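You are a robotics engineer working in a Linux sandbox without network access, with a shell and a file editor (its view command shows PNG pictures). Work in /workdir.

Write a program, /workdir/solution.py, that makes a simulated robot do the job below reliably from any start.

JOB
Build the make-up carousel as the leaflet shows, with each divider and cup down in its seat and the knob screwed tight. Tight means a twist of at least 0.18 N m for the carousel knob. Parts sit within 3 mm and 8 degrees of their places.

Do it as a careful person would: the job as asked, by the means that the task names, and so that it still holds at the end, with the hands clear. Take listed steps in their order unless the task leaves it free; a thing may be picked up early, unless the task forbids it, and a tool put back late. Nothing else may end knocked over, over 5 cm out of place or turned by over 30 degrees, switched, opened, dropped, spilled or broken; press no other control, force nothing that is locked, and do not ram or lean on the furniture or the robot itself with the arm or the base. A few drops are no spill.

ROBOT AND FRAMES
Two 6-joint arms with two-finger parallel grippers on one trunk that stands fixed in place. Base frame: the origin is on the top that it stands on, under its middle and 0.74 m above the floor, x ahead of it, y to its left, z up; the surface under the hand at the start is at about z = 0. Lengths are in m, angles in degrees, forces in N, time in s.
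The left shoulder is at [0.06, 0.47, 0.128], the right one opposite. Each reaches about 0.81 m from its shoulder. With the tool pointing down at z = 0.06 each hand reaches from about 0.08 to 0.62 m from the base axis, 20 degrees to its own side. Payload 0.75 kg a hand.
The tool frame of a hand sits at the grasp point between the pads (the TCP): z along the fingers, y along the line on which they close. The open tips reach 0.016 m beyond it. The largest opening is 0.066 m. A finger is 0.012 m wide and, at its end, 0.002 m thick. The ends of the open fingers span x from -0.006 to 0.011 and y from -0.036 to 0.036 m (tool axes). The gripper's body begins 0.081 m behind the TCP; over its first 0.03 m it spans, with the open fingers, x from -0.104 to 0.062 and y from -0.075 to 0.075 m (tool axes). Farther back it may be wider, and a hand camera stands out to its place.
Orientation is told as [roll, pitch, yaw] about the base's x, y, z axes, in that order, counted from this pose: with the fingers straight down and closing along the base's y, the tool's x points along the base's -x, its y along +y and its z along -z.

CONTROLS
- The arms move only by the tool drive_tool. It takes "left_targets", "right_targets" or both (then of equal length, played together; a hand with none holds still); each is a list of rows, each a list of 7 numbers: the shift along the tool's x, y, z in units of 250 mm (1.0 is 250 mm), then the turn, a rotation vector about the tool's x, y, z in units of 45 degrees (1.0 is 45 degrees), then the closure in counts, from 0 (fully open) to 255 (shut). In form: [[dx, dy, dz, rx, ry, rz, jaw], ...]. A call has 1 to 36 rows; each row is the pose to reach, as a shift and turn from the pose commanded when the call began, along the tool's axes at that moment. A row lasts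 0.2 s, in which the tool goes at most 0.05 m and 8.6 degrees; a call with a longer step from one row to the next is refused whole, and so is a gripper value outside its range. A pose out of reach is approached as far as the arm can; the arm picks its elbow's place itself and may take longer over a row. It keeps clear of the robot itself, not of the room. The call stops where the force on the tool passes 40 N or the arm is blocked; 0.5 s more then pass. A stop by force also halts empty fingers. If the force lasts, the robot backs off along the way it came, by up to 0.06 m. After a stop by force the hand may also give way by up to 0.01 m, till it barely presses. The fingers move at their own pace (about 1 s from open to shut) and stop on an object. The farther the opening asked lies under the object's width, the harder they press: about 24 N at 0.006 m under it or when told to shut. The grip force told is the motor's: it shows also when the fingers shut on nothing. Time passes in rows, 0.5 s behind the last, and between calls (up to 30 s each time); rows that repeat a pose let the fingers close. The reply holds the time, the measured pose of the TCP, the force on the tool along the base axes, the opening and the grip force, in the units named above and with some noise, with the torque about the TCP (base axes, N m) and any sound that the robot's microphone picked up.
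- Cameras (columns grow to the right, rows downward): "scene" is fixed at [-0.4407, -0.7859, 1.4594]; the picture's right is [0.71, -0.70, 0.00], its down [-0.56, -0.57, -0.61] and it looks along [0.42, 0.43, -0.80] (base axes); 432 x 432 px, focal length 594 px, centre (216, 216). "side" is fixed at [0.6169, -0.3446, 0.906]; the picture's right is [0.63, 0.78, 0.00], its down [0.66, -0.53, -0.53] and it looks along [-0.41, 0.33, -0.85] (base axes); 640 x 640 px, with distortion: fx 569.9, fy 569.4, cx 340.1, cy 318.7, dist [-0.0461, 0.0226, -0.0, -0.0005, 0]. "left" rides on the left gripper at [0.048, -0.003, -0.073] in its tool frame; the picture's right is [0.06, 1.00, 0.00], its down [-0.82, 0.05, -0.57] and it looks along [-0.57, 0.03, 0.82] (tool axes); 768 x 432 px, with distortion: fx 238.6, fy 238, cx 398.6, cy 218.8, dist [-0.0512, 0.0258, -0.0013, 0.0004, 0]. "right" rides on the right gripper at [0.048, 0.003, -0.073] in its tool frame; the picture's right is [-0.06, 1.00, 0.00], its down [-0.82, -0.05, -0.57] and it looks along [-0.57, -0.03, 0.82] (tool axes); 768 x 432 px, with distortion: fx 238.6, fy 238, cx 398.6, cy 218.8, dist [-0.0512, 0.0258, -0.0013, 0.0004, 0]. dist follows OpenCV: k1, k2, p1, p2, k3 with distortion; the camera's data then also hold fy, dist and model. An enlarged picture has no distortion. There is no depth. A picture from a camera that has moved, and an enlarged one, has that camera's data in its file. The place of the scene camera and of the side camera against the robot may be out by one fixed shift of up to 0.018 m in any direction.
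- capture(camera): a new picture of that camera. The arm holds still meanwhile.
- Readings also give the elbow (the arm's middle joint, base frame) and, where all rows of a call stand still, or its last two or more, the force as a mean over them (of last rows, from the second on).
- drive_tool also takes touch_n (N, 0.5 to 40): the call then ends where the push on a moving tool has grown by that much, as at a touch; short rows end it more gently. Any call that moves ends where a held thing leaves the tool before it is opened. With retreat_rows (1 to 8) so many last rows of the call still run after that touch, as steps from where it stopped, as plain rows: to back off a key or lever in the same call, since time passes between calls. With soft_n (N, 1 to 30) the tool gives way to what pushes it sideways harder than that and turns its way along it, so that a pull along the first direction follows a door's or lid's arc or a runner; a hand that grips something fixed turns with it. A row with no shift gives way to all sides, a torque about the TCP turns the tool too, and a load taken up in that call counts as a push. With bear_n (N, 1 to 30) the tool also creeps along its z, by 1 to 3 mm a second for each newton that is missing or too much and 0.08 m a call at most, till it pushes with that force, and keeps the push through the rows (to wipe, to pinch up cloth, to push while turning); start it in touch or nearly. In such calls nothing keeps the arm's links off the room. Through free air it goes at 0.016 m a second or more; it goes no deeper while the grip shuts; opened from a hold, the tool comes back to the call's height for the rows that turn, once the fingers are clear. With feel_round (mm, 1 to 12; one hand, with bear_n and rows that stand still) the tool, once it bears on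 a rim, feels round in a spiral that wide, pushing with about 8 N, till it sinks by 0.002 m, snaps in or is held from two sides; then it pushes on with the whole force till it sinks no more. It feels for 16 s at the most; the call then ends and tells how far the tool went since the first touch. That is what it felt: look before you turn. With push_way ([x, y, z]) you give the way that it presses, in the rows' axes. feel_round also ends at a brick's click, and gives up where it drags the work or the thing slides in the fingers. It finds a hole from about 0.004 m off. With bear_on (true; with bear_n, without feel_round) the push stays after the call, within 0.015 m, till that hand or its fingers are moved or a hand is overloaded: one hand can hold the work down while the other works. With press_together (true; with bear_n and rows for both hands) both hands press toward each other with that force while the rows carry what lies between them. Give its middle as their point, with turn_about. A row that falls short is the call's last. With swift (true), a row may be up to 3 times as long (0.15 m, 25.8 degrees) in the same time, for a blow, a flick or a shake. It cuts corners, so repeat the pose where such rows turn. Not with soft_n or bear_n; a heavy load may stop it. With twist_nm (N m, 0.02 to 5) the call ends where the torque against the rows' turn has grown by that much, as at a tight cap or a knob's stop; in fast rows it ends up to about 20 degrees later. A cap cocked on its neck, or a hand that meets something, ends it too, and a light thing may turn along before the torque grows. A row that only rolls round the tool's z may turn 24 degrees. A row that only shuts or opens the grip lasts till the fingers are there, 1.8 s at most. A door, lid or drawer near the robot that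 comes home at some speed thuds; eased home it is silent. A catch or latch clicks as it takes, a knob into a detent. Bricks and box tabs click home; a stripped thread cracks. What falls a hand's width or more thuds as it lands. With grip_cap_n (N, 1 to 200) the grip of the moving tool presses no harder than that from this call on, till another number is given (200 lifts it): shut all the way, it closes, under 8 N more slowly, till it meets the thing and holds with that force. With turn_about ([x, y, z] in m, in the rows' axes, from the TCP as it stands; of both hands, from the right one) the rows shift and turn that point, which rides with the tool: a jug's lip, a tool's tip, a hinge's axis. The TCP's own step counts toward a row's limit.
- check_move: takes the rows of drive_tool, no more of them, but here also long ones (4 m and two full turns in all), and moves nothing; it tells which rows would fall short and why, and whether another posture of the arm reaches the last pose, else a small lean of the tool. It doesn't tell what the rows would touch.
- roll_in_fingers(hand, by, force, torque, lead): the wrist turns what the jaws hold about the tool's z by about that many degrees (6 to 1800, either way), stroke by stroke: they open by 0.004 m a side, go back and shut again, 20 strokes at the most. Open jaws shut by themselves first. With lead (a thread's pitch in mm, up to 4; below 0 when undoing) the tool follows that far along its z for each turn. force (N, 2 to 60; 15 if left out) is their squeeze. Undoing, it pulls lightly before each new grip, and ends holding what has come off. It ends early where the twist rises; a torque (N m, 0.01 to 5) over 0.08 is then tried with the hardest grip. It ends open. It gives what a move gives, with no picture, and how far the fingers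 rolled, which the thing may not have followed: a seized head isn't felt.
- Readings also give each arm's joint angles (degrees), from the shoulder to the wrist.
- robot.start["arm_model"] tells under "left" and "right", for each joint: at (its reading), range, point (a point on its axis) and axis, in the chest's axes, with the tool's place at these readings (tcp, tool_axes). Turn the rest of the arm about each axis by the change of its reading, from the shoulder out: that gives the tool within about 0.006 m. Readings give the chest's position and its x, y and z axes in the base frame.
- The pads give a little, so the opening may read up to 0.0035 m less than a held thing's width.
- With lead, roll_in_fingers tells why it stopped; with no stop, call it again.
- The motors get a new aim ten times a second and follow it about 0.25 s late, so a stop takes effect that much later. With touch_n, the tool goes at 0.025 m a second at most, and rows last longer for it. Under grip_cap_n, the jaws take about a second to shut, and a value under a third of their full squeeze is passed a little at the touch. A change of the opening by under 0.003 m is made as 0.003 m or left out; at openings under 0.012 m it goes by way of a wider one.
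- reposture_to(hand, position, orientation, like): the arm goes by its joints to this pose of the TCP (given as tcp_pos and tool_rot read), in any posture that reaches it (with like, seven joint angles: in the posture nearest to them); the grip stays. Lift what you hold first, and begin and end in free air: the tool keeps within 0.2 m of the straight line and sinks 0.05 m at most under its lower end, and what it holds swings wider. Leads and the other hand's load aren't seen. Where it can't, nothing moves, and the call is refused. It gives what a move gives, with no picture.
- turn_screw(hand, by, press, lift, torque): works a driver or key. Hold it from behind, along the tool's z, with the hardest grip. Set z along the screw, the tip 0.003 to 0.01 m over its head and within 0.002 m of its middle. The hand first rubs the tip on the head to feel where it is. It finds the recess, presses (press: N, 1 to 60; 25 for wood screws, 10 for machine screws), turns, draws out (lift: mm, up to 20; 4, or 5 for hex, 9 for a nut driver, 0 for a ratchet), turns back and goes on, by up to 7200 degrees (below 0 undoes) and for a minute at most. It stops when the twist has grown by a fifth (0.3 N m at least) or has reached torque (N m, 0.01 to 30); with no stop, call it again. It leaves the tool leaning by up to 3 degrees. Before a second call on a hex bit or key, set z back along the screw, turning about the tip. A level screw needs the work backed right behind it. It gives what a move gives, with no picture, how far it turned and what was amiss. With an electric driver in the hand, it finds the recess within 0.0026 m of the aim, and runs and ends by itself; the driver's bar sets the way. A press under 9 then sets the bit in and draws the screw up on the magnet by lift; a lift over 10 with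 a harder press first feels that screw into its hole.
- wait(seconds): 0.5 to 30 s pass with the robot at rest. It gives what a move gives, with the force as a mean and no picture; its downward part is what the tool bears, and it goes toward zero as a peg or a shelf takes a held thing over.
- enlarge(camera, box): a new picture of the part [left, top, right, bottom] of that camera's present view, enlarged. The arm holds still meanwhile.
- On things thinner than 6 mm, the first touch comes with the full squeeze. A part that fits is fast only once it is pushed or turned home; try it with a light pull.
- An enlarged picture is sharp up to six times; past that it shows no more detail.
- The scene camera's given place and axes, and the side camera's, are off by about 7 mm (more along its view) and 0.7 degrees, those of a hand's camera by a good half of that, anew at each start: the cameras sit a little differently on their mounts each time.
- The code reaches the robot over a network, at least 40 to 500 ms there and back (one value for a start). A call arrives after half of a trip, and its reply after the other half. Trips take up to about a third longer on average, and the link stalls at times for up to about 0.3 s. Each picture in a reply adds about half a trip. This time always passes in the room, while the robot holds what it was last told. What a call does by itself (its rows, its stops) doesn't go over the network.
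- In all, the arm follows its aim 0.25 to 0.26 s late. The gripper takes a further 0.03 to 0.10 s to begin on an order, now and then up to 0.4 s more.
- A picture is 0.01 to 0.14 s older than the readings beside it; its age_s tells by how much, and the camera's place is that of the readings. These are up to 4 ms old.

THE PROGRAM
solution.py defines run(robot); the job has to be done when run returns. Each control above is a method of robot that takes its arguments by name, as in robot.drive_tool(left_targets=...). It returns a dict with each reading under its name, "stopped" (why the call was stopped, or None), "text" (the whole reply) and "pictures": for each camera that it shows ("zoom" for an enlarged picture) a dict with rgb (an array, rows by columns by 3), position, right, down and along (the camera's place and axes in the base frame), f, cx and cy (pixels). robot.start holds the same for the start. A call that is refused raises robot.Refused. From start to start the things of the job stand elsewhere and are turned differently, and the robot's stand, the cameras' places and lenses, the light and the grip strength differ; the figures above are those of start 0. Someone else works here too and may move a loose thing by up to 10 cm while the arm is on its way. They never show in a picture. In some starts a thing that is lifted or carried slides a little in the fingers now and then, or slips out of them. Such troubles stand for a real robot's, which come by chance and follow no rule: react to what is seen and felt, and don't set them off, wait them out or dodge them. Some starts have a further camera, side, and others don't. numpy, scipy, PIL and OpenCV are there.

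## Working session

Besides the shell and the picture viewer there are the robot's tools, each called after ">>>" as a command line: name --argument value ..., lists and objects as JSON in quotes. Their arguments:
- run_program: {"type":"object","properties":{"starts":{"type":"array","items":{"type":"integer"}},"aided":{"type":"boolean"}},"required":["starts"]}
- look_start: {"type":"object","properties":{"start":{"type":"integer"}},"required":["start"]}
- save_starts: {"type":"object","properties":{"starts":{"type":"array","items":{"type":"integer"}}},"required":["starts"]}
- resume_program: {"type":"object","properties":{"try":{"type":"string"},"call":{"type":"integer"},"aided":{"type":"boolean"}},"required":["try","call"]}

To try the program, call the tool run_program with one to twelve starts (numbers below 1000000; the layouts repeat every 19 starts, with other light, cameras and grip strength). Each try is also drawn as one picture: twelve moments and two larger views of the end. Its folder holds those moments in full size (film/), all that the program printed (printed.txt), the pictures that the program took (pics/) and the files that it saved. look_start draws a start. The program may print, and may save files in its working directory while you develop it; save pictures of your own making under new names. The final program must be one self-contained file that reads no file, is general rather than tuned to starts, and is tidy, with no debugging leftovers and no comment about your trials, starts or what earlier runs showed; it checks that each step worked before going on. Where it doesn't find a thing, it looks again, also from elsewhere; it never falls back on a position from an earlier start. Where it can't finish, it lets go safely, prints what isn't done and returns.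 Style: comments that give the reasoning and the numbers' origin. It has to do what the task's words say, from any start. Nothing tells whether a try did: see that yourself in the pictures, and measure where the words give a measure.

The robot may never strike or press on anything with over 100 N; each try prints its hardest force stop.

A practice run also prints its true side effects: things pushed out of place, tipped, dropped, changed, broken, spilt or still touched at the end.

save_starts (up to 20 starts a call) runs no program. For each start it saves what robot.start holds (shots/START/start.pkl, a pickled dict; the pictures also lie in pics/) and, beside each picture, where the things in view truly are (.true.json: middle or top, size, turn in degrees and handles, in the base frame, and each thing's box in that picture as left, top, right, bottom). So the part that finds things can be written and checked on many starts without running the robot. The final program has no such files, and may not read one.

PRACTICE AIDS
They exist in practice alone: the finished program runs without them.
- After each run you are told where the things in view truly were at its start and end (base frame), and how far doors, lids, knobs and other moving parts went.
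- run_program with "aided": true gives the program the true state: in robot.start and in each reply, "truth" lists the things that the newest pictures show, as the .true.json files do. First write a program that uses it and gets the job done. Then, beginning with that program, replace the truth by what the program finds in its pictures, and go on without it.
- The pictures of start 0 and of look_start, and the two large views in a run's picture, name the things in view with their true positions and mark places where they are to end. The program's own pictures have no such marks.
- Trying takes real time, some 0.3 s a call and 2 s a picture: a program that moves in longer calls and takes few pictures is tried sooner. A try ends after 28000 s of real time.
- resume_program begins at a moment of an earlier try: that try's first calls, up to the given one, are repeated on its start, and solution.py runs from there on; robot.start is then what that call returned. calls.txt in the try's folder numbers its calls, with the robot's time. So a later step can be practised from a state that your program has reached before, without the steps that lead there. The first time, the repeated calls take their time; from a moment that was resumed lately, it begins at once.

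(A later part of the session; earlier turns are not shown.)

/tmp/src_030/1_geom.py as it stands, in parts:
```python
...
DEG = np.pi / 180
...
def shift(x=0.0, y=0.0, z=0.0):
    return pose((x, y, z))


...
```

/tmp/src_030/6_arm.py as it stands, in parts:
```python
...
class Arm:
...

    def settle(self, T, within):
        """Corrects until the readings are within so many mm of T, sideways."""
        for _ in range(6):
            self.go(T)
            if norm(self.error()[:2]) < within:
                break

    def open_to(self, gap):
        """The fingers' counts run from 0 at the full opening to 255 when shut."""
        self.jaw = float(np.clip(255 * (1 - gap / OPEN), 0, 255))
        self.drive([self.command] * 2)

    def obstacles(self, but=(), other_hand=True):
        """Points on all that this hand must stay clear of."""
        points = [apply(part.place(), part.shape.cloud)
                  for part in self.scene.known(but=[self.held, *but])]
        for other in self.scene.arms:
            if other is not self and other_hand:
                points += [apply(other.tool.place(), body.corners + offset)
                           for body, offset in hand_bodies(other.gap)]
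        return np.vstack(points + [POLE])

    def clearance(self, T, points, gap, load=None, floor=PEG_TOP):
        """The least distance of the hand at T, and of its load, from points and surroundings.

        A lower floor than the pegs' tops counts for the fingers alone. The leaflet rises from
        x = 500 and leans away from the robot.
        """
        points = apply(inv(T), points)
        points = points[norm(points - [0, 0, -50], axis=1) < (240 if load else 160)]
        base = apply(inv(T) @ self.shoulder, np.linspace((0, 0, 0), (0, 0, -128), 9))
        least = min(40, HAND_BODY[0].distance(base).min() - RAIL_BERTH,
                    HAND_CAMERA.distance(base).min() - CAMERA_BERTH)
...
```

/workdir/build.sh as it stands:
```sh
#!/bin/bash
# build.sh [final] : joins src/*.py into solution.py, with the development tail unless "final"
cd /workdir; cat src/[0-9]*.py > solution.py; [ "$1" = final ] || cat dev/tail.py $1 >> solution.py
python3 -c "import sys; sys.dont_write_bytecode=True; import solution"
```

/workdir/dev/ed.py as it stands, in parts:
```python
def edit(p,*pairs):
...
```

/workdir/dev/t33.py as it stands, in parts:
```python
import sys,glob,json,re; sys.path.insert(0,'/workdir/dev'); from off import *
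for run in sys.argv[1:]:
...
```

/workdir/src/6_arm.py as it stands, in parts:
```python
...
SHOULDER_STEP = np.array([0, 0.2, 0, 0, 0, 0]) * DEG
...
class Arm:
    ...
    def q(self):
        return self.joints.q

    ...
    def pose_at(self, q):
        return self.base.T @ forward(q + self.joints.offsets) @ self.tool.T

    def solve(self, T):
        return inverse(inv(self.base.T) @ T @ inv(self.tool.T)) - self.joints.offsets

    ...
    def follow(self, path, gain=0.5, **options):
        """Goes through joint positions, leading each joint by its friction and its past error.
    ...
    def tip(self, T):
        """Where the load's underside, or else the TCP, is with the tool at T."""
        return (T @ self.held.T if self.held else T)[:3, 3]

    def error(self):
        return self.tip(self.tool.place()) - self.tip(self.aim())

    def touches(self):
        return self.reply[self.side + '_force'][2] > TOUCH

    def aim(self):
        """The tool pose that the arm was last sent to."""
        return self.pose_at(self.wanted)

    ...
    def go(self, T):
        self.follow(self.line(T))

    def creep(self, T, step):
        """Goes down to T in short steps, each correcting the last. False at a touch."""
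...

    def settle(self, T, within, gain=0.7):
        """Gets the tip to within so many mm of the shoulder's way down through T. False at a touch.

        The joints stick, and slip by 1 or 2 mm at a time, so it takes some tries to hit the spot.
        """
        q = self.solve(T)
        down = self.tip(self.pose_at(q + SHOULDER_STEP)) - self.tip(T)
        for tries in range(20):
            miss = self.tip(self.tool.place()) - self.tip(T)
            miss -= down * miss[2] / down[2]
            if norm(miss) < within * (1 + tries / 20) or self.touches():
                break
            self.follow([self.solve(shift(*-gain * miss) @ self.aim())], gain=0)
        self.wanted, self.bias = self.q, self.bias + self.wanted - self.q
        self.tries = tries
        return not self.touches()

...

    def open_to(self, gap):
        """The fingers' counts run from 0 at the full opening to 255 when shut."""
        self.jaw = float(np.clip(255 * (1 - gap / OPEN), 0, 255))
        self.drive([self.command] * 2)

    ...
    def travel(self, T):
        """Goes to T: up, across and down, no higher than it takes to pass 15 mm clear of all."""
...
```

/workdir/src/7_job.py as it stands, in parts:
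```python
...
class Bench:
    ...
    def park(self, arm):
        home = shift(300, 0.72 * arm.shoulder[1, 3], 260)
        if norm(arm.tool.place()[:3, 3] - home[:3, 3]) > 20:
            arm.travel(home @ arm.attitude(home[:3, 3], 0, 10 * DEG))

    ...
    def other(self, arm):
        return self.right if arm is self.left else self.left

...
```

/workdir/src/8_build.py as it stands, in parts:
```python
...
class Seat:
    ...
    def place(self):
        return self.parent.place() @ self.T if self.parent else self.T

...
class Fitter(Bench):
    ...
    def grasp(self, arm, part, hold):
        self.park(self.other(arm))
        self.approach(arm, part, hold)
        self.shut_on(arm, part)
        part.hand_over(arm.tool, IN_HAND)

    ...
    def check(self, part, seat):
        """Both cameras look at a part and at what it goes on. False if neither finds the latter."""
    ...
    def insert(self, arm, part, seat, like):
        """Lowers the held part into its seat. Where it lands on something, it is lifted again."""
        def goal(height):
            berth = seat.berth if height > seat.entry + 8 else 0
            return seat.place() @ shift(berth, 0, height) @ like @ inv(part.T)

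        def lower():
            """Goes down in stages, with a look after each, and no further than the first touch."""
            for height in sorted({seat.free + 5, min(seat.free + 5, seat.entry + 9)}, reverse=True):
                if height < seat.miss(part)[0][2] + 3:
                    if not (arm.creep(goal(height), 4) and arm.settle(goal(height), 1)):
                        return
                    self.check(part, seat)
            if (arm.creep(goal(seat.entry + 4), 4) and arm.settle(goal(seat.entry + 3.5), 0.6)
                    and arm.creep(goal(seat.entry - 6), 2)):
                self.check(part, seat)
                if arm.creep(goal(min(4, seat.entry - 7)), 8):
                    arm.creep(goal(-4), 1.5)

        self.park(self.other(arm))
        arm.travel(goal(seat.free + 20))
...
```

```bash
cd /workdir; cat > /tmp/e5.py <<'P'
import sys; sys.path.insert(0,'/workdir/dev'); from ed import edit
edit('src/6_arm.py',
(('''    def settle(self''','''    def open_to('''),'''    def settle(self, T, within):
        """Corrects until the readings are within so many mm of T, sideways."""
        for _ in range(6):
            self.go(T)
            if norm(self.error()[:2]) < within or self.touches():
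                break

    def enter(self, T):
        """Takes the load's tip down through its place at T within some 0.5 mm. False at a touch.

        The joints stick, and then slip by 1 or 2 mm. So it corrects sideways till it happens to be
        in line, and then lowers by the shoulder alone, with the other joints slack and so at rest.
        """
        down = self.tip(self.pose_at(self.solve(T) + SHOULDER_STEP)) - self.tip(T)
        for tries in range(60):
            miss = self.tip(self.tool.place()) - self.tip(T)
            height = miss[2]
            miss -= down * height / down[2]
            if height < -3:
                self.wanted, self.bias = self.q, self.bias + self.wanted - self.q
                return True
            if height > 0.5 and norm(miss) > 0.6 + 0.02 * tries:
                miss[2] = min(0, height - 2)
                self.follow([self.solve(shift(*-0.7 * miss) @ self.aim())], gain=0)
            else:
                self.lead[SHOULDER_STEP == 0] = 0
                self.follow([self.wanted + SHOULDER_STEP], gain=0)
            if self.touches() or self.wanted[1] - self.q[1] > 2.5 * DEG:
                break
        return False

'''))
edit('src/8_build.py',
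(('''        def goal(height):''','''        self.park(self.other(arm))
        arm.travel(goal('''),'''        def goal(height):
            berth = seat.berth if height > seat.entry else 0
            return seat.place() @ shift(berth, 0, height) @ like @ inv(part.T)

        def lower():
            """Goes down in stages, with a look after each, and no further than the first touch."""
            for height in seat.free + 7, seat.entry + 7:
                if seat.miss(part)[0][2] > height + 4:
                    if not arm.creep(goal(height), 4):
                        return
                    self.check(part, seat)
                    arm.settle(goal(height), 2)
            if arm.enter(goal(seat.entry)):
                self.check(part, seat)
                if arm.creep(goal(min(4, seat.entry - 6)), 8):
                    arm.creep(goal(-4), 1.5)

'''))
P
python3 /tmp/e5.py; ./build.sh; grep -B9 -m3 "SURPRISE cup tray" runs/032_start40/dev.log | sed -E 's/at \[[^]]*\] //; s/(\.[0-9])[0-9]+/\1/g; s/ +/ /g; s/gap [0-9.]+//' | cut -c1-140; grep -B8 -m1 "in the way of the grip on the turntable" runs/032_start47/dev.log | cut -c1-150;  grep -B5 -m1 "in the way of the grip on the ring" runs/032_start41/dev.log | cut -c1-150; grep "fetch ring" runs/032_start41/dev.log
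```

```text
 match cup tray 0.6 n=282 d [-0.4 0.8 0.2 -2.0 -0.9 0.8] sd [1.1 1.1 1.1 1.1 1.1 1.5]
 match cup 0.6 n=123 d [ 0.0 0.0 -0.2 -0.0 0.0 -0. ] sd [0.5 0.6 0.4 0.6 0.4 0.3]
-- view 206 left f=534 call 882 cpu 147
 match turntable 0.6 n=249 d [ 0.4 0.8 0.5 1.2 -1.1 2.3] sd [0.5 0.5 0.4 0.3 0.3 0.9]
 match turntable 0.7 n=248 d [ 0. 0.2 0.4 0.6 -0.1 0.8] sd [1.1 1.1 1.0 1.0 1.0 1.3]
 match cup tray 0.5 n=496 d [-0.6 0.4 -0.1 -1.0 -0.6 0.9] sd [0.5 0.5 0.4 0.5 0.5 0.8 ]
 match cup tray 0.6 n=510 d [-0.4 0.0 1.5 -3.4 -3.6 1.2] sd [5.0 5.0 5.0 5.0 5.0 5.0]
 match cup tray 0.6 n=510 d [ 0.0 0.0 -0.0 -0.0 -0.0 0.0] sd [5.0 5.0 5.0 5.0 5.0 5.0]
 match cup tray 0.6 n=510 d [-0.0 -0.0 0.0 0.0 0.0 0.9] sd [1.1 1.1 1.1 1.1 1.1 1.2]
 SURPRISE cup tray
--
 jaw 883 right 44.0 -> 43.7 grip 0.1
 move 884 right n=3 err [-0.8 -1.0 -5.2] F [1.9, 4.1, -3.3]  
-- view 207 left f=534 call 885 cpu 149
 match turntable 0.6 n=288 d [-0.2 -0.2 0.0 -0.8 1.0 -0.3] sd [0.5 0.6 0.4 0.4 0.3 2.0]
 match turntable 0.6 n=286 d [-0.1 0.0 -0.0 0.0 0.1 -2.9] sd [1.1 1.1 1.0 1.0 1.0 2.2]
 match cup tray 0.4 n=543 d [ 1.0 -1.2 -1.4 1.6 1.8 0.4] sd [0.6 0.6 0.6 0.5 0.5 0.8 ]
 match cup tray 0.6 n=528 d [ 1.1 -0.6 -1.3 3.9 3.7 0.4] sd [5.0 5.0 5.0 5.0 5.0 5.0]
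 match cup tray 0.6 n=528 d [ 0.0 0. 0. 0.0 -0.0 0. ] sd [5.0 5.0 5.0 5.0 5.0 5.0]
 match cup tray 0.6 n=528 d [-0. -0.0 0. -0.0 0.0 0.9] sd [1.1 1.1 1.1 1.1 1.1 1.2]
 SURPRISE cup tray
--
-- view 219 right f=289 call 936 cpu 165
 match turntable 0.6 n=77 d [-0.1 0.0 -0.2 -0.1 -0.2 0.6] sd [0.6 0.6 0.4 0.3 0.3 2.0]
 match turntable 0.6 n=74 d [-0.2 -0.2 0.4 -2.4 -1.5 0.1] sd [5.0 5.0 5.0 5.0 5.0 5.4 ]
 match turntable 0.6 n=75 d [-0.0 -0.0 0.1 -0.0 -0.1 -0.0] sd [5.0 5.0 5.0 5.0 5.0 5.4 ]
 match turntable 0.6 n=76 d [-0.2 -0.4 0.6 -0.4 -0.1 0.9] sd [1.1 1.1 1.1 1.0 1.0 2.2]
 match cup tray 0.5 n=323 d [-0.6 0.3 0.1 -0.9 0.5 -0.6] sd [0.5 0.5 0.4 0.5 0.5 0.8]
 match cup tray 0.6 n=319 d [-1.0 0.1 0.4 -2.3 2.4 -0.1] sd [5.0 5.0 5.0 5.0 5.0 5.0]
 match cup tray 0.6 n=318 d [ 0. 0. 0. -0.0 -0.0 0.0] sd [5.0 5.0 5.0 5.0 5.0 5.0]
 match cup tray 0.6 n=319 d [-0. -0.0 -0.0 0.0 -0. 0.8] sd [1.1 1.1 1.1 1.1 1.1 1.2]
 SURPRISE cup tray
   CHECK miss [ 0.16 -0.54  0.08 -0.44 -0.82 -0.23]
== spin 90 call 596
   move 597 right n=17 at [ 299.6 -338.1  260.3] err [-0.35  0.29  0.3 ] F [3.9, 3.1, 1.8] gap 66.0 
   jaw 598 left 24.0 -> 23.7 grip 0.0
   move 600 left n=56 at [327.7  40.1 202.3] err [-0.34  0.13  6.47] F [3.5, -5.8, 3.0] gap 23.7 
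-- view 146 left f=493 call 601 cpu 80
   match turntable 0.86 n=546 d [-0.18 -0.34  0.01 -0.22 -0.07 -0.06] sd [0.6  0.6  0.51 0.33 0.33 0.33]
   move 602 left n=1 at [328.3  38.6 195. ] err [0.69 0.04 6.72] F [1.3, -1.4, 3.3] gap 23.7 
!! TROUBLE something is in the way of the grip on the turntable
   move 85 left n=1 at [216.5 158.4  37.3] err [ 0.01 -0.43  0.67] F [1.0, -1.2, 2.9] gap 53.9 
   move 86 left n=1 at [215.6 159.2  33.2] err [-0.85  0.4  -0.67] F [-0.8, 1.1, 3.2] gap 53.9 
   move 87 left n=1 at [216.2 158.7  32.1] err [-0.17 -0.1   0.94] F [0.2, -0.8, 3.6] gap 53.9 
   move 88 left n=1 at [216.2 158.7  29.9] err [-0.19 -0.09  1.45] F [-0.4, -0.5, 6.7] gap 53.9 
   move 89 left n=1 at [216.2 158.3  29.9] err [-0.13 -0.42  4.2 ] F [0.2, 1.8, 18.8] gap 54.2 
!! TROUBLE something is in the way of the grip on the ring
== fetch ring left [216. 158.   9.] tilt 0 q [-60.  20. 109.  -7.  49.  30.]
== fetch ring right [216. 159.  10.] tilt 30 q [ 73.  58.  49.  13.  44. -28.]
```

```bash
cd /workdir && wc -l src/*.py dev/tail.py && ls runs | tail -8 && cat build.sh
```

```text
   107 src/1_geom.py
   286 src/2_shapes.py
   144 src/3_filter.py
   123 src/4_vision.py
   263 src/5_view.py
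   327 src/6_arm.py
   197 src/7_job.py
   298 src/8_build.py
   221 src/9_run.py
   161 dev/tail.py
  2127 total
032_start43
032_start44
032_start45
032_start47
033_start47
034_start47
035_start47
036_start47
#!/bin/bash
# build.sh [final] : joins src/*.py into solution.py, with the development tail unless "final"
cd /workdir; cat src/[0-9]*.py > solution.py; [ "$1" = final ] || cat dev/tail.py $1 >> solution.py
python3 -c "import sys; sys.dont_write_bytecode=True; import solution"
```

```bash
cd /workdir && cat src/6_arm.py
```

```text
# ---------------------------------------------------------------------------
# Moving an arm
# ---------------------------------------------------------------------------

# Within the joints' ranges, and away from a straight elbow or wrist, where control is poor.
JOINT_LOW = np.array([-170, -85, 20, -130, 14, -165]) * DEG
JOINT_HIGH = np.array([170, 78, 156, 130, 122, 165]) * DEG
JOINT_END = np.array([173, 80, 162, 173, 124, 173]) * DEG  # just short of the ranges' ends
ROW_SHIFT, ROW_TURN = 22.0, 4.5 * DEG  # under half a row's limit, leaving room for the lead
PEG_TOP = BOARD + 10                   # the pegs and rails on the boards
OVER_SMALL_PARTS = BOARD + 64
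# How far each joint stays behind its aim for friction, measured in slow moves to and fro.
FRICTION = np.array([0.1, 0.5, 0.25, 0.1, 0.15, 0.1]) * DEG
SHOULDER_STEP = np.array([0, 0.2, 0, 0, 0, 0]) * DEG
TOUCH = 7.5  # N upward; going down through free air, friction alone reads up to 5 N
# The robot keeps the hand's rail and camera about so far from the axis of the arm's own base.
RAIL_BERTH, CAMERA_BERTH = 98.0, 82.0
CAMERA_MOUNT = {'left': (47.8, -2.8, -72.9), 'right': (47.8, 2.8, -72.9)}
POLE = np.array([(45 * np.cos(a), 45 * np.sin(a), z)
                 for a in np.arange(-4, 5) * 22 * DEG for z in range(0, 420, 15)])


class Trouble(Exception):
    """A step went wrong in a way that calls for a fresh look and another go."""


def read_pose(reply, side):
    rotation = Rotation.from_euler('xyz', reply[side + '_tool_rot'], degrees=True).as_matrix()
    return pose(1000 * np.array(reply[side + '_tcp_pos']), rotation) @ FINGERS_DOWN


def distance_between(A, B):
    """The shift and the turn from one pose to another, as two magnitudes."""
    v = to_vector(inv(A) @ B)
    return norm(v[:3]), norm(v[3:])


def margin(q):
    """How far the joints are from the nearest of their limits."""
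    return min((q - JOINT_LOW).min(), (JOINT_HIGH - q).min())


class Arm:
    """One arm. Its joint angles q are those that the motors read; tool poses are the true ones."""

    def __init__(self, scene, robot, side):
        self.scene, self.robot, self.side = scene, robot, side
        self.shoulder = pose(SHOULDER[side])
        self.command = read_pose(robot.start, side)
        self.lens = robot.start['pictures'][side]
        self.mount = pose(CAMERA_MOUNT[side], (inv(self.command) @ camera_pose(self.lens))[:3, :3])
        self.skews = []  # how far the camera's place in each picture was from that by the readings
        # The errors to learn: the base's seat, the joints' zeros and the camera's mount, sized by
        # the robot's description, and a small rest that changes with the posture.
        self.base = Frame(scene, None, self.shoulder, spread(4, 1.5, 0.4, 0.1))
        self.joints = Joints(scene, self.base, np.array([1.3, 0.6, 0.6, 3.5, 1.2, 4]) * DEG)
        self.tool = Frame(scene, self.joints, IDENTITY, spread(0.25, 0.25, 0.08, 0.08))
        self.camera = Frame(scene, self.tool, self.mount, spread(3.5, 3.5, 0.45, 0.45))
        self.jaw, self.held = 0, None
        self.failures = []  # tool poses at which something went wrong
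        self.reply = robot.start
        self.read(robot.start)
        self.last_seen = self.q
        self.forget_aim()
        scene.arms.append(self)

    @property
    def q(self):
        return self.joints.q

    def read(self, reply):
        self.joints.set(inverse(inv(self.shoulder) @ read_pose(reply, self.side)))
        self.gap = 1000 * reply[self.side + '_finger_gap']

    def pose_at(self, q):
        return self.base.T @ forward(q + self.joints.offsets) @ self.tool.T

    def solve(self, T):
        return inverse(inv(self.base.T) @ T @ inv(self.tool.T)) - self.joints.offsets

    def heading(self, point):
        """The direction from the shoulder to a point."""
        return bearing(point - self.shoulder[:3, 3])

    def drive(self, aims, **options):
        """Sends tool poses, as the motors count them, as rows. True if they all ran."""
        for first in range(0, len(aims), 36):
            chunk = aims[first:first + 36]
            rows = [(to_vector(inv(self.command) @ T) / np.repeat([250, 45 * DEG], 3)).tolist()
                    + [self.jaw] for T in chunk]
            try:
                self.reply = self.robot.drive_tool(**{self.side + '_targets': rows}, **options)
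            except self.robot.Refused as refusal:
                self.forget_aim()
                raise Trouble(f'a move was refused: {refusal}')
            self.command = chunk[-1]
            for arm in self.scene.arms:
                arm.read(self.reply)
            if self.reply['stopped'] or any('out of reach' in key for key in self.reply):
                self.command = read_pose(self.reply, self.side)
                self.forget_aim()
                return False
        return True

    def forget_aim(self):
        self.wanted, self.lead, self.bias = self.q, np.zeros(6), np.zeros(6)

    def follow(self, path, gain=0.5, **options):
        """Goes through joint positions, leading each joint by its friction and its past error.

        False if it ends early at the twist that the options ask for.
        """
        if not self.touches():
            self.bias = np.clip(self.bias + gain * (self.wanted - self.q), -2 * DEG, 2 * DEG)
        aims = []
        for q in path:
            far, wide = distance_between(forward(self.wanted), forward(q))
            count = int(max(far / ROW_SHIFT, wide / ROW_TURN, abs(q - self.wanted).max() / ROW_TURN))
            # The lead swings over gradually: a joint that hardly has to move must not be jerked.
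            self.lead = np.clip(self.lead + 4 * (q - self.wanted), -FRICTION, FRICTION)
            aims += [self.shoulder @ forward(between + self.lead + self.bias)
                     for between in np.linspace(self.wanted, q, count + 2)[1:]]
            self.wanted = q
        # After a long way the arm needs two more rows to come to rest.
        through = self.drive(aims + aims[-1:] * 2 * (len(aims) > 1), **options)
        if self.held and not self.grips(self.held):
            raise Trouble(f'the {self.held.kind} has slipped out')
        if not through and 'torque' not in str(self.reply['stopped']):
            raise Trouble(f'the {self.side} arm: {self.reply["stopped"] or "out of reach"}')
        return through

    def grips(self, part):
        return self.gap > 0.4 * GRIPS[part.kind][0]

    def tip(self, T):
        """Where the load's underside, or else the TCP, is with the tool at T."""
        return (T @ self.held.T if self.held else T)[:3, 3]

    def error(self):
        return self.tip(self.tool.place()) - self.tip(self.aim())

    def touches(self):
        return self.reply[self.side + '_force'][2] > TOUCH

    def aim(self):
        """The tool pose that the arm was last sent to."""
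        return self.pose_at(self.wanted)

    def line(self, T, start=None, step=15):
        """Joint positions on the straight way to the tool pose T, as far as the joints go."""
        start = self.aim() if start is None else start
        way = to_vector(inv(start) @ T)
        count = 1 + int(max(norm(way[:3]) / step, norm(way[3:]) / (3 * DEG)))
        path = [self.solve(start @ from_vector(way * k / count)) for k in range(count + 1)]
        return list(np.clip(np.unwrap(path, axis=0)[1:], -JOINT_END, JOINT_END))

    def go(self, T):
        self.follow(self.line(T))

    def creep(self, T, step):
        """Goes down to T in short steps, each correcting the last. False at a touch."""
        if (abs(self.solve(T)) > JOINT_END).any():
            raise Trouble(f'the {self.side} arm does not reach')
        for q in self.line(T, step=step):
            self.follow([q])
            if self.touches() or self.error()[2] > 6:
                return False
        return True

    def settle(self, T, within):
        """Corrects until the readings are within so many mm of T, sideways."""
        for _ in range(6):
            self.go(T)
            if norm(self.error()[:2]) < within or self.touches():
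                break

    def enter(self, T):
        """Takes the load's tip down through its place at T within some 0.5 mm. False at a touch.

        The joints stick, and then slip by 1 or 2 mm. So it corrects sideways till it happens to be
        in line, and then lowers by the shoulder alone, with the other joints slack and so at rest.
        """
        down = self.tip(self.pose_at(self.solve(T) + SHOULDER_STEP)) - self.tip(T)
        for tries in range(60):
            miss = self.tip(self.tool.place()) - self.tip(T)
            height = miss[2]
            miss -= down * height / down[2]
            if height < -3:
                self.wanted, self.bias = self.q, self.bias + self.wanted - self.q
                return True
            if height > 0.5 and norm(miss) > 0.6 + 0.02 * tries:
                miss[2] = min(0, height - 2)
                self.follow([self.solve(shift(*-0.7 * miss) @ self.aim())], gain=0)
            else:
                self.lead[SHOULDER_STEP == 0] = 0
                self.follow([self.wanted + SHOULDER_STEP], gain=0)
            if self.touches() or self.wanted[1] - self.q[1] > 2.5 * DEG:
                break
        return False

    def open_to(self, gap):
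        """The fingers' counts run from 0 at the full opening to 255 when shut."""
        self.jaw = float(np.clip(255 * (1 - gap / OPEN), 0, 255))
        self.drive([self.command] * 2)

    def obstacles(self, but=(), other_hand=True):
        """Points on all that this hand must stay clear of."""
        points = [apply(part.place(), part.shape.cloud)
                  for part in self.scene.known(but=[self.held, *but])]
        for other in self.scene.arms:
            if other is not self and other_hand:
                points += [apply(other.tool.place(), body.cloud + offset)
                           for body, offset in hand_bodies(other.gap)]
        return np.vstack(points + [POLE])

    def clearance(self, T, points, gap, load=None, floor=PEG_TOP):
        """The least distance of the hand at T, and of its load, from points and surroundings.

        A lower floor than the pegs' tops counts for the fingers alone. The leaflet rises from
        x = 500 and leans away from the robot.
        """
        points = apply(inv(T), points)
        points = points[norm(points - [0, 0, -50], axis=1) < (240 if load else 160)]
        base = apply(inv(T) @ self.shoulder, np.linspace((0, 0, 0), (0, 0, -128), 9))
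        least = min(40, HAND_BODY[0].distance(base).min() - RAIL_BERTH,
                    HAND_CAMERA.distance(base).min() - CAMERA_BERTH)
        for body, offset in hand_bodies(gap):
            x, _, z = apply(T, body.corners + offset).T
            least = min(least, z.min() - (floor if offset.any() else max(floor, PEG_TOP)),
                        (510 + 0.4 * z - x).min(), body.distance(points - offset).min(initial=40))
        if load:
            hull = load.shape.hull
            least = min(least, apply(T @ load.T, hull.corners)[:, 2].min() - floor,
                        hull.distance(apply(inv(load.T), points)).min(initial=least))
        return least

    def raised(self, q, height):
        """The posture q with the tool lifted to `height`, drawn in as far as the reach asks."""
        T = self.pose_at(q)
        T[2, 3] = max(T[2, 3], height)
        inward = self.shoulder[:2, 3] - T[:2, 3]
        while self.solve(T)[2] < min(q[2], 28 * DEG) - 1e-3:
            T[:2, 3] += 3 * inward / norm(inward)
        return np.clip(self.solve(T), -JOINT_END, JOINT_END)

    def travel(self, T):
        """Goes to T: up, across and down, no higher than it takes to pass 15 mm clear of all."""
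        points, goal = self.obstacles(), self.solve(T)

        def room(q):
            return self.clearance(self.pose_at(q), points, self.gap, self.held)

        wanted = min(15, room(self.q) - 2, room(goal) - 2)
        lowest, best = min(self.aim()[2, 3], T[2, 3]), (-np.inf, None)
        if norm(self.aim()[:2, 3] - T[:2, 3]) > 40:  # small parts may have been moved unseen
            lowest = max(lowest, OVER_SMALL_PARTS + (TIP if self.held is None else 60))
        for height in lowest + np.arange(0, 260, 20):
            above_start, above_goal = self.raised(self.wanted, height), self.raised(goal, height)
            count = 2 + int(abs(above_goal - above_start).max() / (2.2 * DEG))
            across = list(np.linspace(above_start, above_goal, count))
            path = (self.line(self.pose_at(above_start)) + across[1:]
                    + self.line(T, self.pose_at(above_goal)))
            # Only near its ends may the way be as narrow as it is there.
            spare = np.inf
            for k, q in enumerate(path):
                spare = min(spare, room(q) - min(15, wanted + 4 * min(k, len(path) - 1 - k)))
                if spare < best[0]:
                    break
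            best = max(best, (spare, path), key=lambda option: option[0])
            if spare >= 0:
                break
        if min(best[0] + 15, room(goal)) < -5:  # the bodies are drawn some millimetres too large
            raise Trouble(f'the {self.side} hand has no free way')
        self.follow(best[1])

    def look(self, points=None):
        """A picture, enlarged to what it takes to show these points, or all above the fingers."""
        box = np.array([[96.0, 0], [700, 340]])
        if points is not None:
            seen = apply(inv(self.camera.place()), points)
            flat = seen[:, :2] / np.maximum(seen[:, 2:], 10)
            flat = flat * (1 + self.lens['dist'][0] * np.minimum((flat**2).sum(1), 1))[:, None]
            pixels = np.clip(flat * self.lens['f'] + [self.lens['cx'], self.lens['cy']],
                             0, [768, 432])
            # The picture comes back as 16 : 9, and sharp up to six times.
            rows = np.clip(max(np.ptp(pixels, axis=0) * [9 / 16, 1]) + 12, 80, 432)
            half = np.array([8 / 9, 0.5]) * rows
            middle = np.clip((pixels.min(0) + pixels.max(0)) / 2, half, [768, 432] - half)
            box = np.array([middle - half, middle + half])
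        reply = self.robot.enlarge(camera=self.side, box=box.round().astype(int).ravel().tolist())
        picture = reply['pictures']['zoom']
        # The arm creeps on a little after a reading, so the picture tells the posture better. The
        # places in the pictures are off by a steady millimetre or so against the readings.
        tool = inv(self.shoulder) @ camera_pose(picture) @ inv(self.mount)
        self.skews.append((tool - forward(self.q))[:3, 3])
        self.arrive(inverse(shift(*-np.mean(self.skews, 0)) @ tool))
        return View(self, picture)

    def arrive(self, q):
        """Sets the posture of a picture. The unmodelled rest fades over some 25 degrees of it."""
        kept = np.exp(-norm(q - self.last_seen) / (25 * DEG))
        self.joints.set(q)
        self.last_seen = q
        self.tool.T = from_vector(kept * to_vector(self.tool.T))
        self.scene.covariance[self.tool.slots] *= kept
        self.scene.covariance[:, self.tool.slots] *= kept
        self.tool.loosen(self.tool.sigma * np.sqrt(1 - kept**2))

    def attitude(self, point, swing, tilt):
        """A tool orientation, swung from the direction to the point and tilted outward."""
        return turn('z', self.heading(point) + swing) @ turn('y', -tilt) @ FINGERS_DOWN

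    def viewpoint(self, point, distance, swing=0.0, tilt=15 * DEG, floor=PEG_TOP):
        """A free pose near the given one from which the point shows well clear of the fingers."""
        points = self.obstacles()
        # The part of the picture above the fingertips lies about 12 degrees off the tool's z.
        sight = np.array([-np.sin(12 * DEG), 0, np.cos(12 * DEG)])
        changes = itertools.product((0, 30, 60, 110), (0, 20, -20, 45, -45), (0, 10, -10, 20, 35))
        for farther, aside, flatter in sorted(changes, key=lambda c: c[0] + abs(c[1]) + abs(c[2])):
            T = self.attitude(point, swing + aside * DEG, tilt + flatter * DEG)
            T[:3, 3] = point - T[:3, :3] @ (sight * (distance + farther) + self.mount[:3, 3])
            if (margin(self.solve(T)) > 0
                    and self.clearance(T, points, self.gap, self.held, floor) > 18):
                return T
        return None
```

```bash
cd /workdir && cat src/9_run.py
```

```text
# ---------------------------------------------------------------------------
# The leaflet's steps
# ---------------------------------------------------------------------------

PITCH = 1.0           # the knob sinks by this much in a turn
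THREAD = 6.0          # and by this much from where it first rests on the stud
STROKE = 150 * DEG    # the wrist rolls this far either way
TIGHT = 0.24          # N m: a third over the job's 0.18; the pads begin to slip at about 0.35
# How far out and up the carousel reaches once parts of a kind are on it; a sleeve means the post.
BULK = {'turntable': (85, 41), 'sleeve': (16, 171), 'divider': (80, 86), 'cup tray': (74, 101),
        'cup': (66, 138)}


class Job(Fitter):
    def __init__(self, robot):
        super().__init__(robot)

        def on_post(z):
            return [Seat(self.turntable, shift(z=z), STUD_TIP - z, POST_END - z)]

        quarters = symmetries(self.turntable.shape)
        self.steps = [
            ('ring', [Seat(self.foot, shift(z=16), 35, 35)]),
            ('turntable', [Seat(self.foot, shift(z=25), 26, 26)]),
            ('sleeve', on_post(30)),
            ('divider', [Seat(self.turntable, T @ shift(47.8, 0, FLOOR), 27, 11, berth=2)
                         for T in quarters]),
            ('cup tray', on_post(64)),
            ('sleeve', on_post(84)),
            ('cup', [Seat(self.tray, T @ shift(SEAT, SEAT, FLOOR), 10, 10) for T in quarters]),
            ('dish', on_post(118)),
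            ('knob', [Seat(self.dish, shift(z=16 + THREAD), 6, 6)])]

    def hemmed_in(self):
        """The parts that the growing carousel would leave no good grip on when their turn comes."""
        centre, bulk, found = self.foot.middle() * [1, 1, 0], np.zeros((0, 3)), []

        def best_ease(part, more):
            return max(self.best_pick(arm, part, grip_pose(part.kind, tilt * DEG),
                                      np.vstack([arm.obstacles(other_hand=False), more]))[0]
                       for arm in self.scene.arms for tilt in range(-20, 71, 10))

        for kind, _ in self.steps:
            radius, top = BULK.get(kind, (0, 0))
            wall = [(radius * np.cos(a), radius * np.sin(a), z)
                    for a in np.arange(0, 360, 6) * DEG for z in range(top, 24, -8)]
            bulk = np.vstack([bulk, np.reshape(wall, (-1, 3)) + centre])
            for part in self.kit[kind] * (kind not in ('ring', 'turntable')):
                if part.is_known() and norm(part.middle() - centre) < 200:
                    if best_ease(part, bulk) < min(0.6, 0.7 * best_ease(part, bulk[:0])):
                        found.append(part)
        return found

    def make_room(self):
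        """Moves one more of these parts away. True if there is none."""
        if not any(arm.held for arm in self.scene.arms):
            self.survey('ring')
            parts = self.hemmed_in()[:1]
            if not parts:
                return True
            self.fetch(*self.plan(parts, self.free_spots(parts[0])[:10]))
        self.set_down(self.left if self.left.held else self.right)
        return False

    def present(self, slots):
        """The post bars the way to the far slots, so a free one is turned toward the dividers."""
        divider = next(part for part in self.kit['divider'] if part.is_known() and not part.seat)
        for _ in range(3):
            centre = self.turntable.place()[:3, 3]
            toward = self.nearer(divider.middle()).heading(centre) + np.pi
            angle = min(((toward - bearing(slot.place()[:3, 3] - centre) + np.pi) % (2 * np.pi) - np.pi
                         for slot in slots), key=abs)
            if abs(angle) < 52 * DEG:
                return
            self.spin(np.clip(angle + np.sign(angle) * 45 * DEG, -90 * DEG, 90 * DEG))

    def steady(self, arm):
        """Pinches the outer end of a divider, so that the turntable can't turn with the knob."""
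        sweep = [apply(self.knob.place() @ like @ grip_pose('knob', 0), body.corners + offset)
                 for like in symmetries(self.knob.shape) for body, offset in hand_bodies(OPEN)]
        points, options = np.vstack([arm.obstacles(other_hand=False)] + sweep), []
        for divider, tilt in itertools.product(self.kit['divider'], range(30, 80, 10)):
            for like in symmetries(divider.shape):
                hold = like @ shift(-20, 0, 29) @ turn('y', -tilt * DEG) @ FINGERS_DOWN @ shift(z=-TIP)
                T = divider.place() @ hold
                options.append((self.ease(arm, [T, T @ shift(z=-BACK)], points, 16), divider, hold))
        ease, divider, hold = max(options, key=lambda option: option[0])
        if ease < 0:
            raise Trouble('no divider is within reach to hold the turntable by')
        self.approach(arm, divider, hold, [self.turntable])
        self.shut_on(arm, divider)

    def over_knob(self, arm, roll):
        """The posture that grips the knob, as upright as the reach allows."""
        _, height, past = GRIPS['knob']
        head = apply(self.knob.place(), [0, 0, height])
        for tilt in np.arange(0, 20, 0.25) * DEG:
            q = arm.solve(shift(*head) @ arm.attitude(head, 0, tilt) @ shift(z=past - TIP))
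            if q[2] > 13 * DEG:
                break
        return np.r_[q[:5], roll]

    def stroke(self, arm, start, angle, step, twist):
        """Grips the knob and turns it, following the thread down. True if the twist stops it."""
        arm.follow([self.over_knob(arm, start)])
        self.turntable.loosen(spread(0.5, 0.1, 0.2, 2))
        self.knob.loosen(spread(0.3, 1, 0.3, 0))
        self.observe(arm, [self.dish, self.knob])
        arm.settle(arm.pose_at(self.over_knob(arm, start)), 0.5)
        self.shut_on(arm, self.knob)
        way = [arm.aim() @ turn('z', a) @ shift(z=PITCH * a / (2 * np.pi))
               for a in np.arange(step, angle, step)]
        stopped = not arm.follow([arm.solve(T) for T in way], twist_nm=twist)
        arm.open_to(GRIPS['knob'][0] + SPARE)
        return stopped

    def fasten(self):
        """Runs the knob down in long strokes, then tightens it in slow ones, which stop exactly."""
        arm = self.nearer(self.knob.middle())
        self.park(arm)
        self.steady(self.other(arm))
        points = arm.obstacles(other_hand=False)
        picks = [self.best_pick(arm, self.knob, grip_pose('knob', tilt * DEG), points)
                 for tilt in (5, 20)]
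        hold = max(picks, key=lambda pick: pick[0])[1]
        self.approach(arm, self.knob, hold, [self.dish])
        arm.follow([self.over_knob(arm, 0)])
        for _ in range(14):
            if (self.stroke(arm, -STROKE, 2 * STROKE, 4.3 * DEG, 0.1)
                    and self.knob.seat.miss(self.knob)[0][2] < 1.8 - THREAD):
                break
        else:
            raise Trouble('the knob does not run down its thread')
        if not any(self.stroke(arm, 0, 32 * DEG, DEG, twist) for twist in (TIGHT, TIGHT, 0.2)):
            raise Trouble('the knob does not get tight')
        arm.go(self.knob.place() @ hold)
        self.let_go()
        return True

    def let_go(self):
        """Opens the empty hands and draws them back along their fingers."""
        for arm in sorted(self.scene.arms, key=lambda arm: -arm.tool.place()[2, 3]):
            if arm.held is None and arm.tool.place()[2, 3] < 220:
                arm.open_to(min(OPEN, max(arm.gap + SPARE * (arm.jaw == 255), 16)))
                arm.go(arm.aim() @ shift(z=-BACK))

    def get_clear(self):
        """Gets both hands out of the work after trouble, and notes where it arose."""
        for arm in self.scene.arms:
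            arm.failures.append(arm.aim())
            if arm.held and not arm.grips(arm.held):
                arm.held.lose()
                arm.held = None
        self.let_go()
        for arm in self.scene.arms:
            if arm.held:
                self.park(self.other(arm))
                rise = POST_TOP + 15 - arm.held.place()[2, 3]
                arm.go(arm.pose_at(arm.raised(arm.wanted, arm.aim()[2, 3] + rise)))

    def persist(self, step, *arguments):
        """Tries a step till it returns True."""
        trouble = None
        for _ in range(7):
            try:
                if trouble:
                    self.get_clear()
                    if self.foot.is_known():
                        self.find_carousel()
                trouble = None
                if step(*arguments):
                    self.left.failures, self.right.failures = [], []
                    return
            except Trouble as error:
                trouble = error
        raise trouble or Trouble('no grip will do')

    def fill(self, kind, seats):
        free = [seat for seat in seats if seat.part is None]
        if kind == 'divider' and not (self.left.held or self.right.held):
            self.survey(kind)
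            self.present(free)
        self.mount(kind, free)
        return any(seat.part for seat in free)

    def learn(self, arm, part):
        self.park(self.other(arm))
        self.calibrate(arm, part)
        return True

    def build(self):
        self.persist(self.learn, self.left, self.turntable)
        self.persist(self.learn, self.right, self.tray)
        self.persist(self.make_room)
        for kind, seats in self.steps:
            for _ in seats:
                self.persist(self.fill, kind, seats)
        self.persist(self.fasten)

    def withdraw(self):
        """Puts down what is still held, and takes both hands away from the work."""
        for arm in self.scene.arms:
            with contextlib.suppress(Trouble):
                if arm.held:
                    self.set_down(arm)
                self.park(arm)


def run(robot):
    job = Job(robot)
    try:
        job.build()
    except Trouble as trouble:
        with contextlib.suppress(Trouble):
            job.get_clear()
        missing = [kind for kind, seats in job.steps for seat in seats if seat.part is None]
        print(f'Stopped because {trouble}. Not in place: {", ".join(missing) or "nothing"}. '
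              'The knob is not tight.')
    job.withdraw()
```

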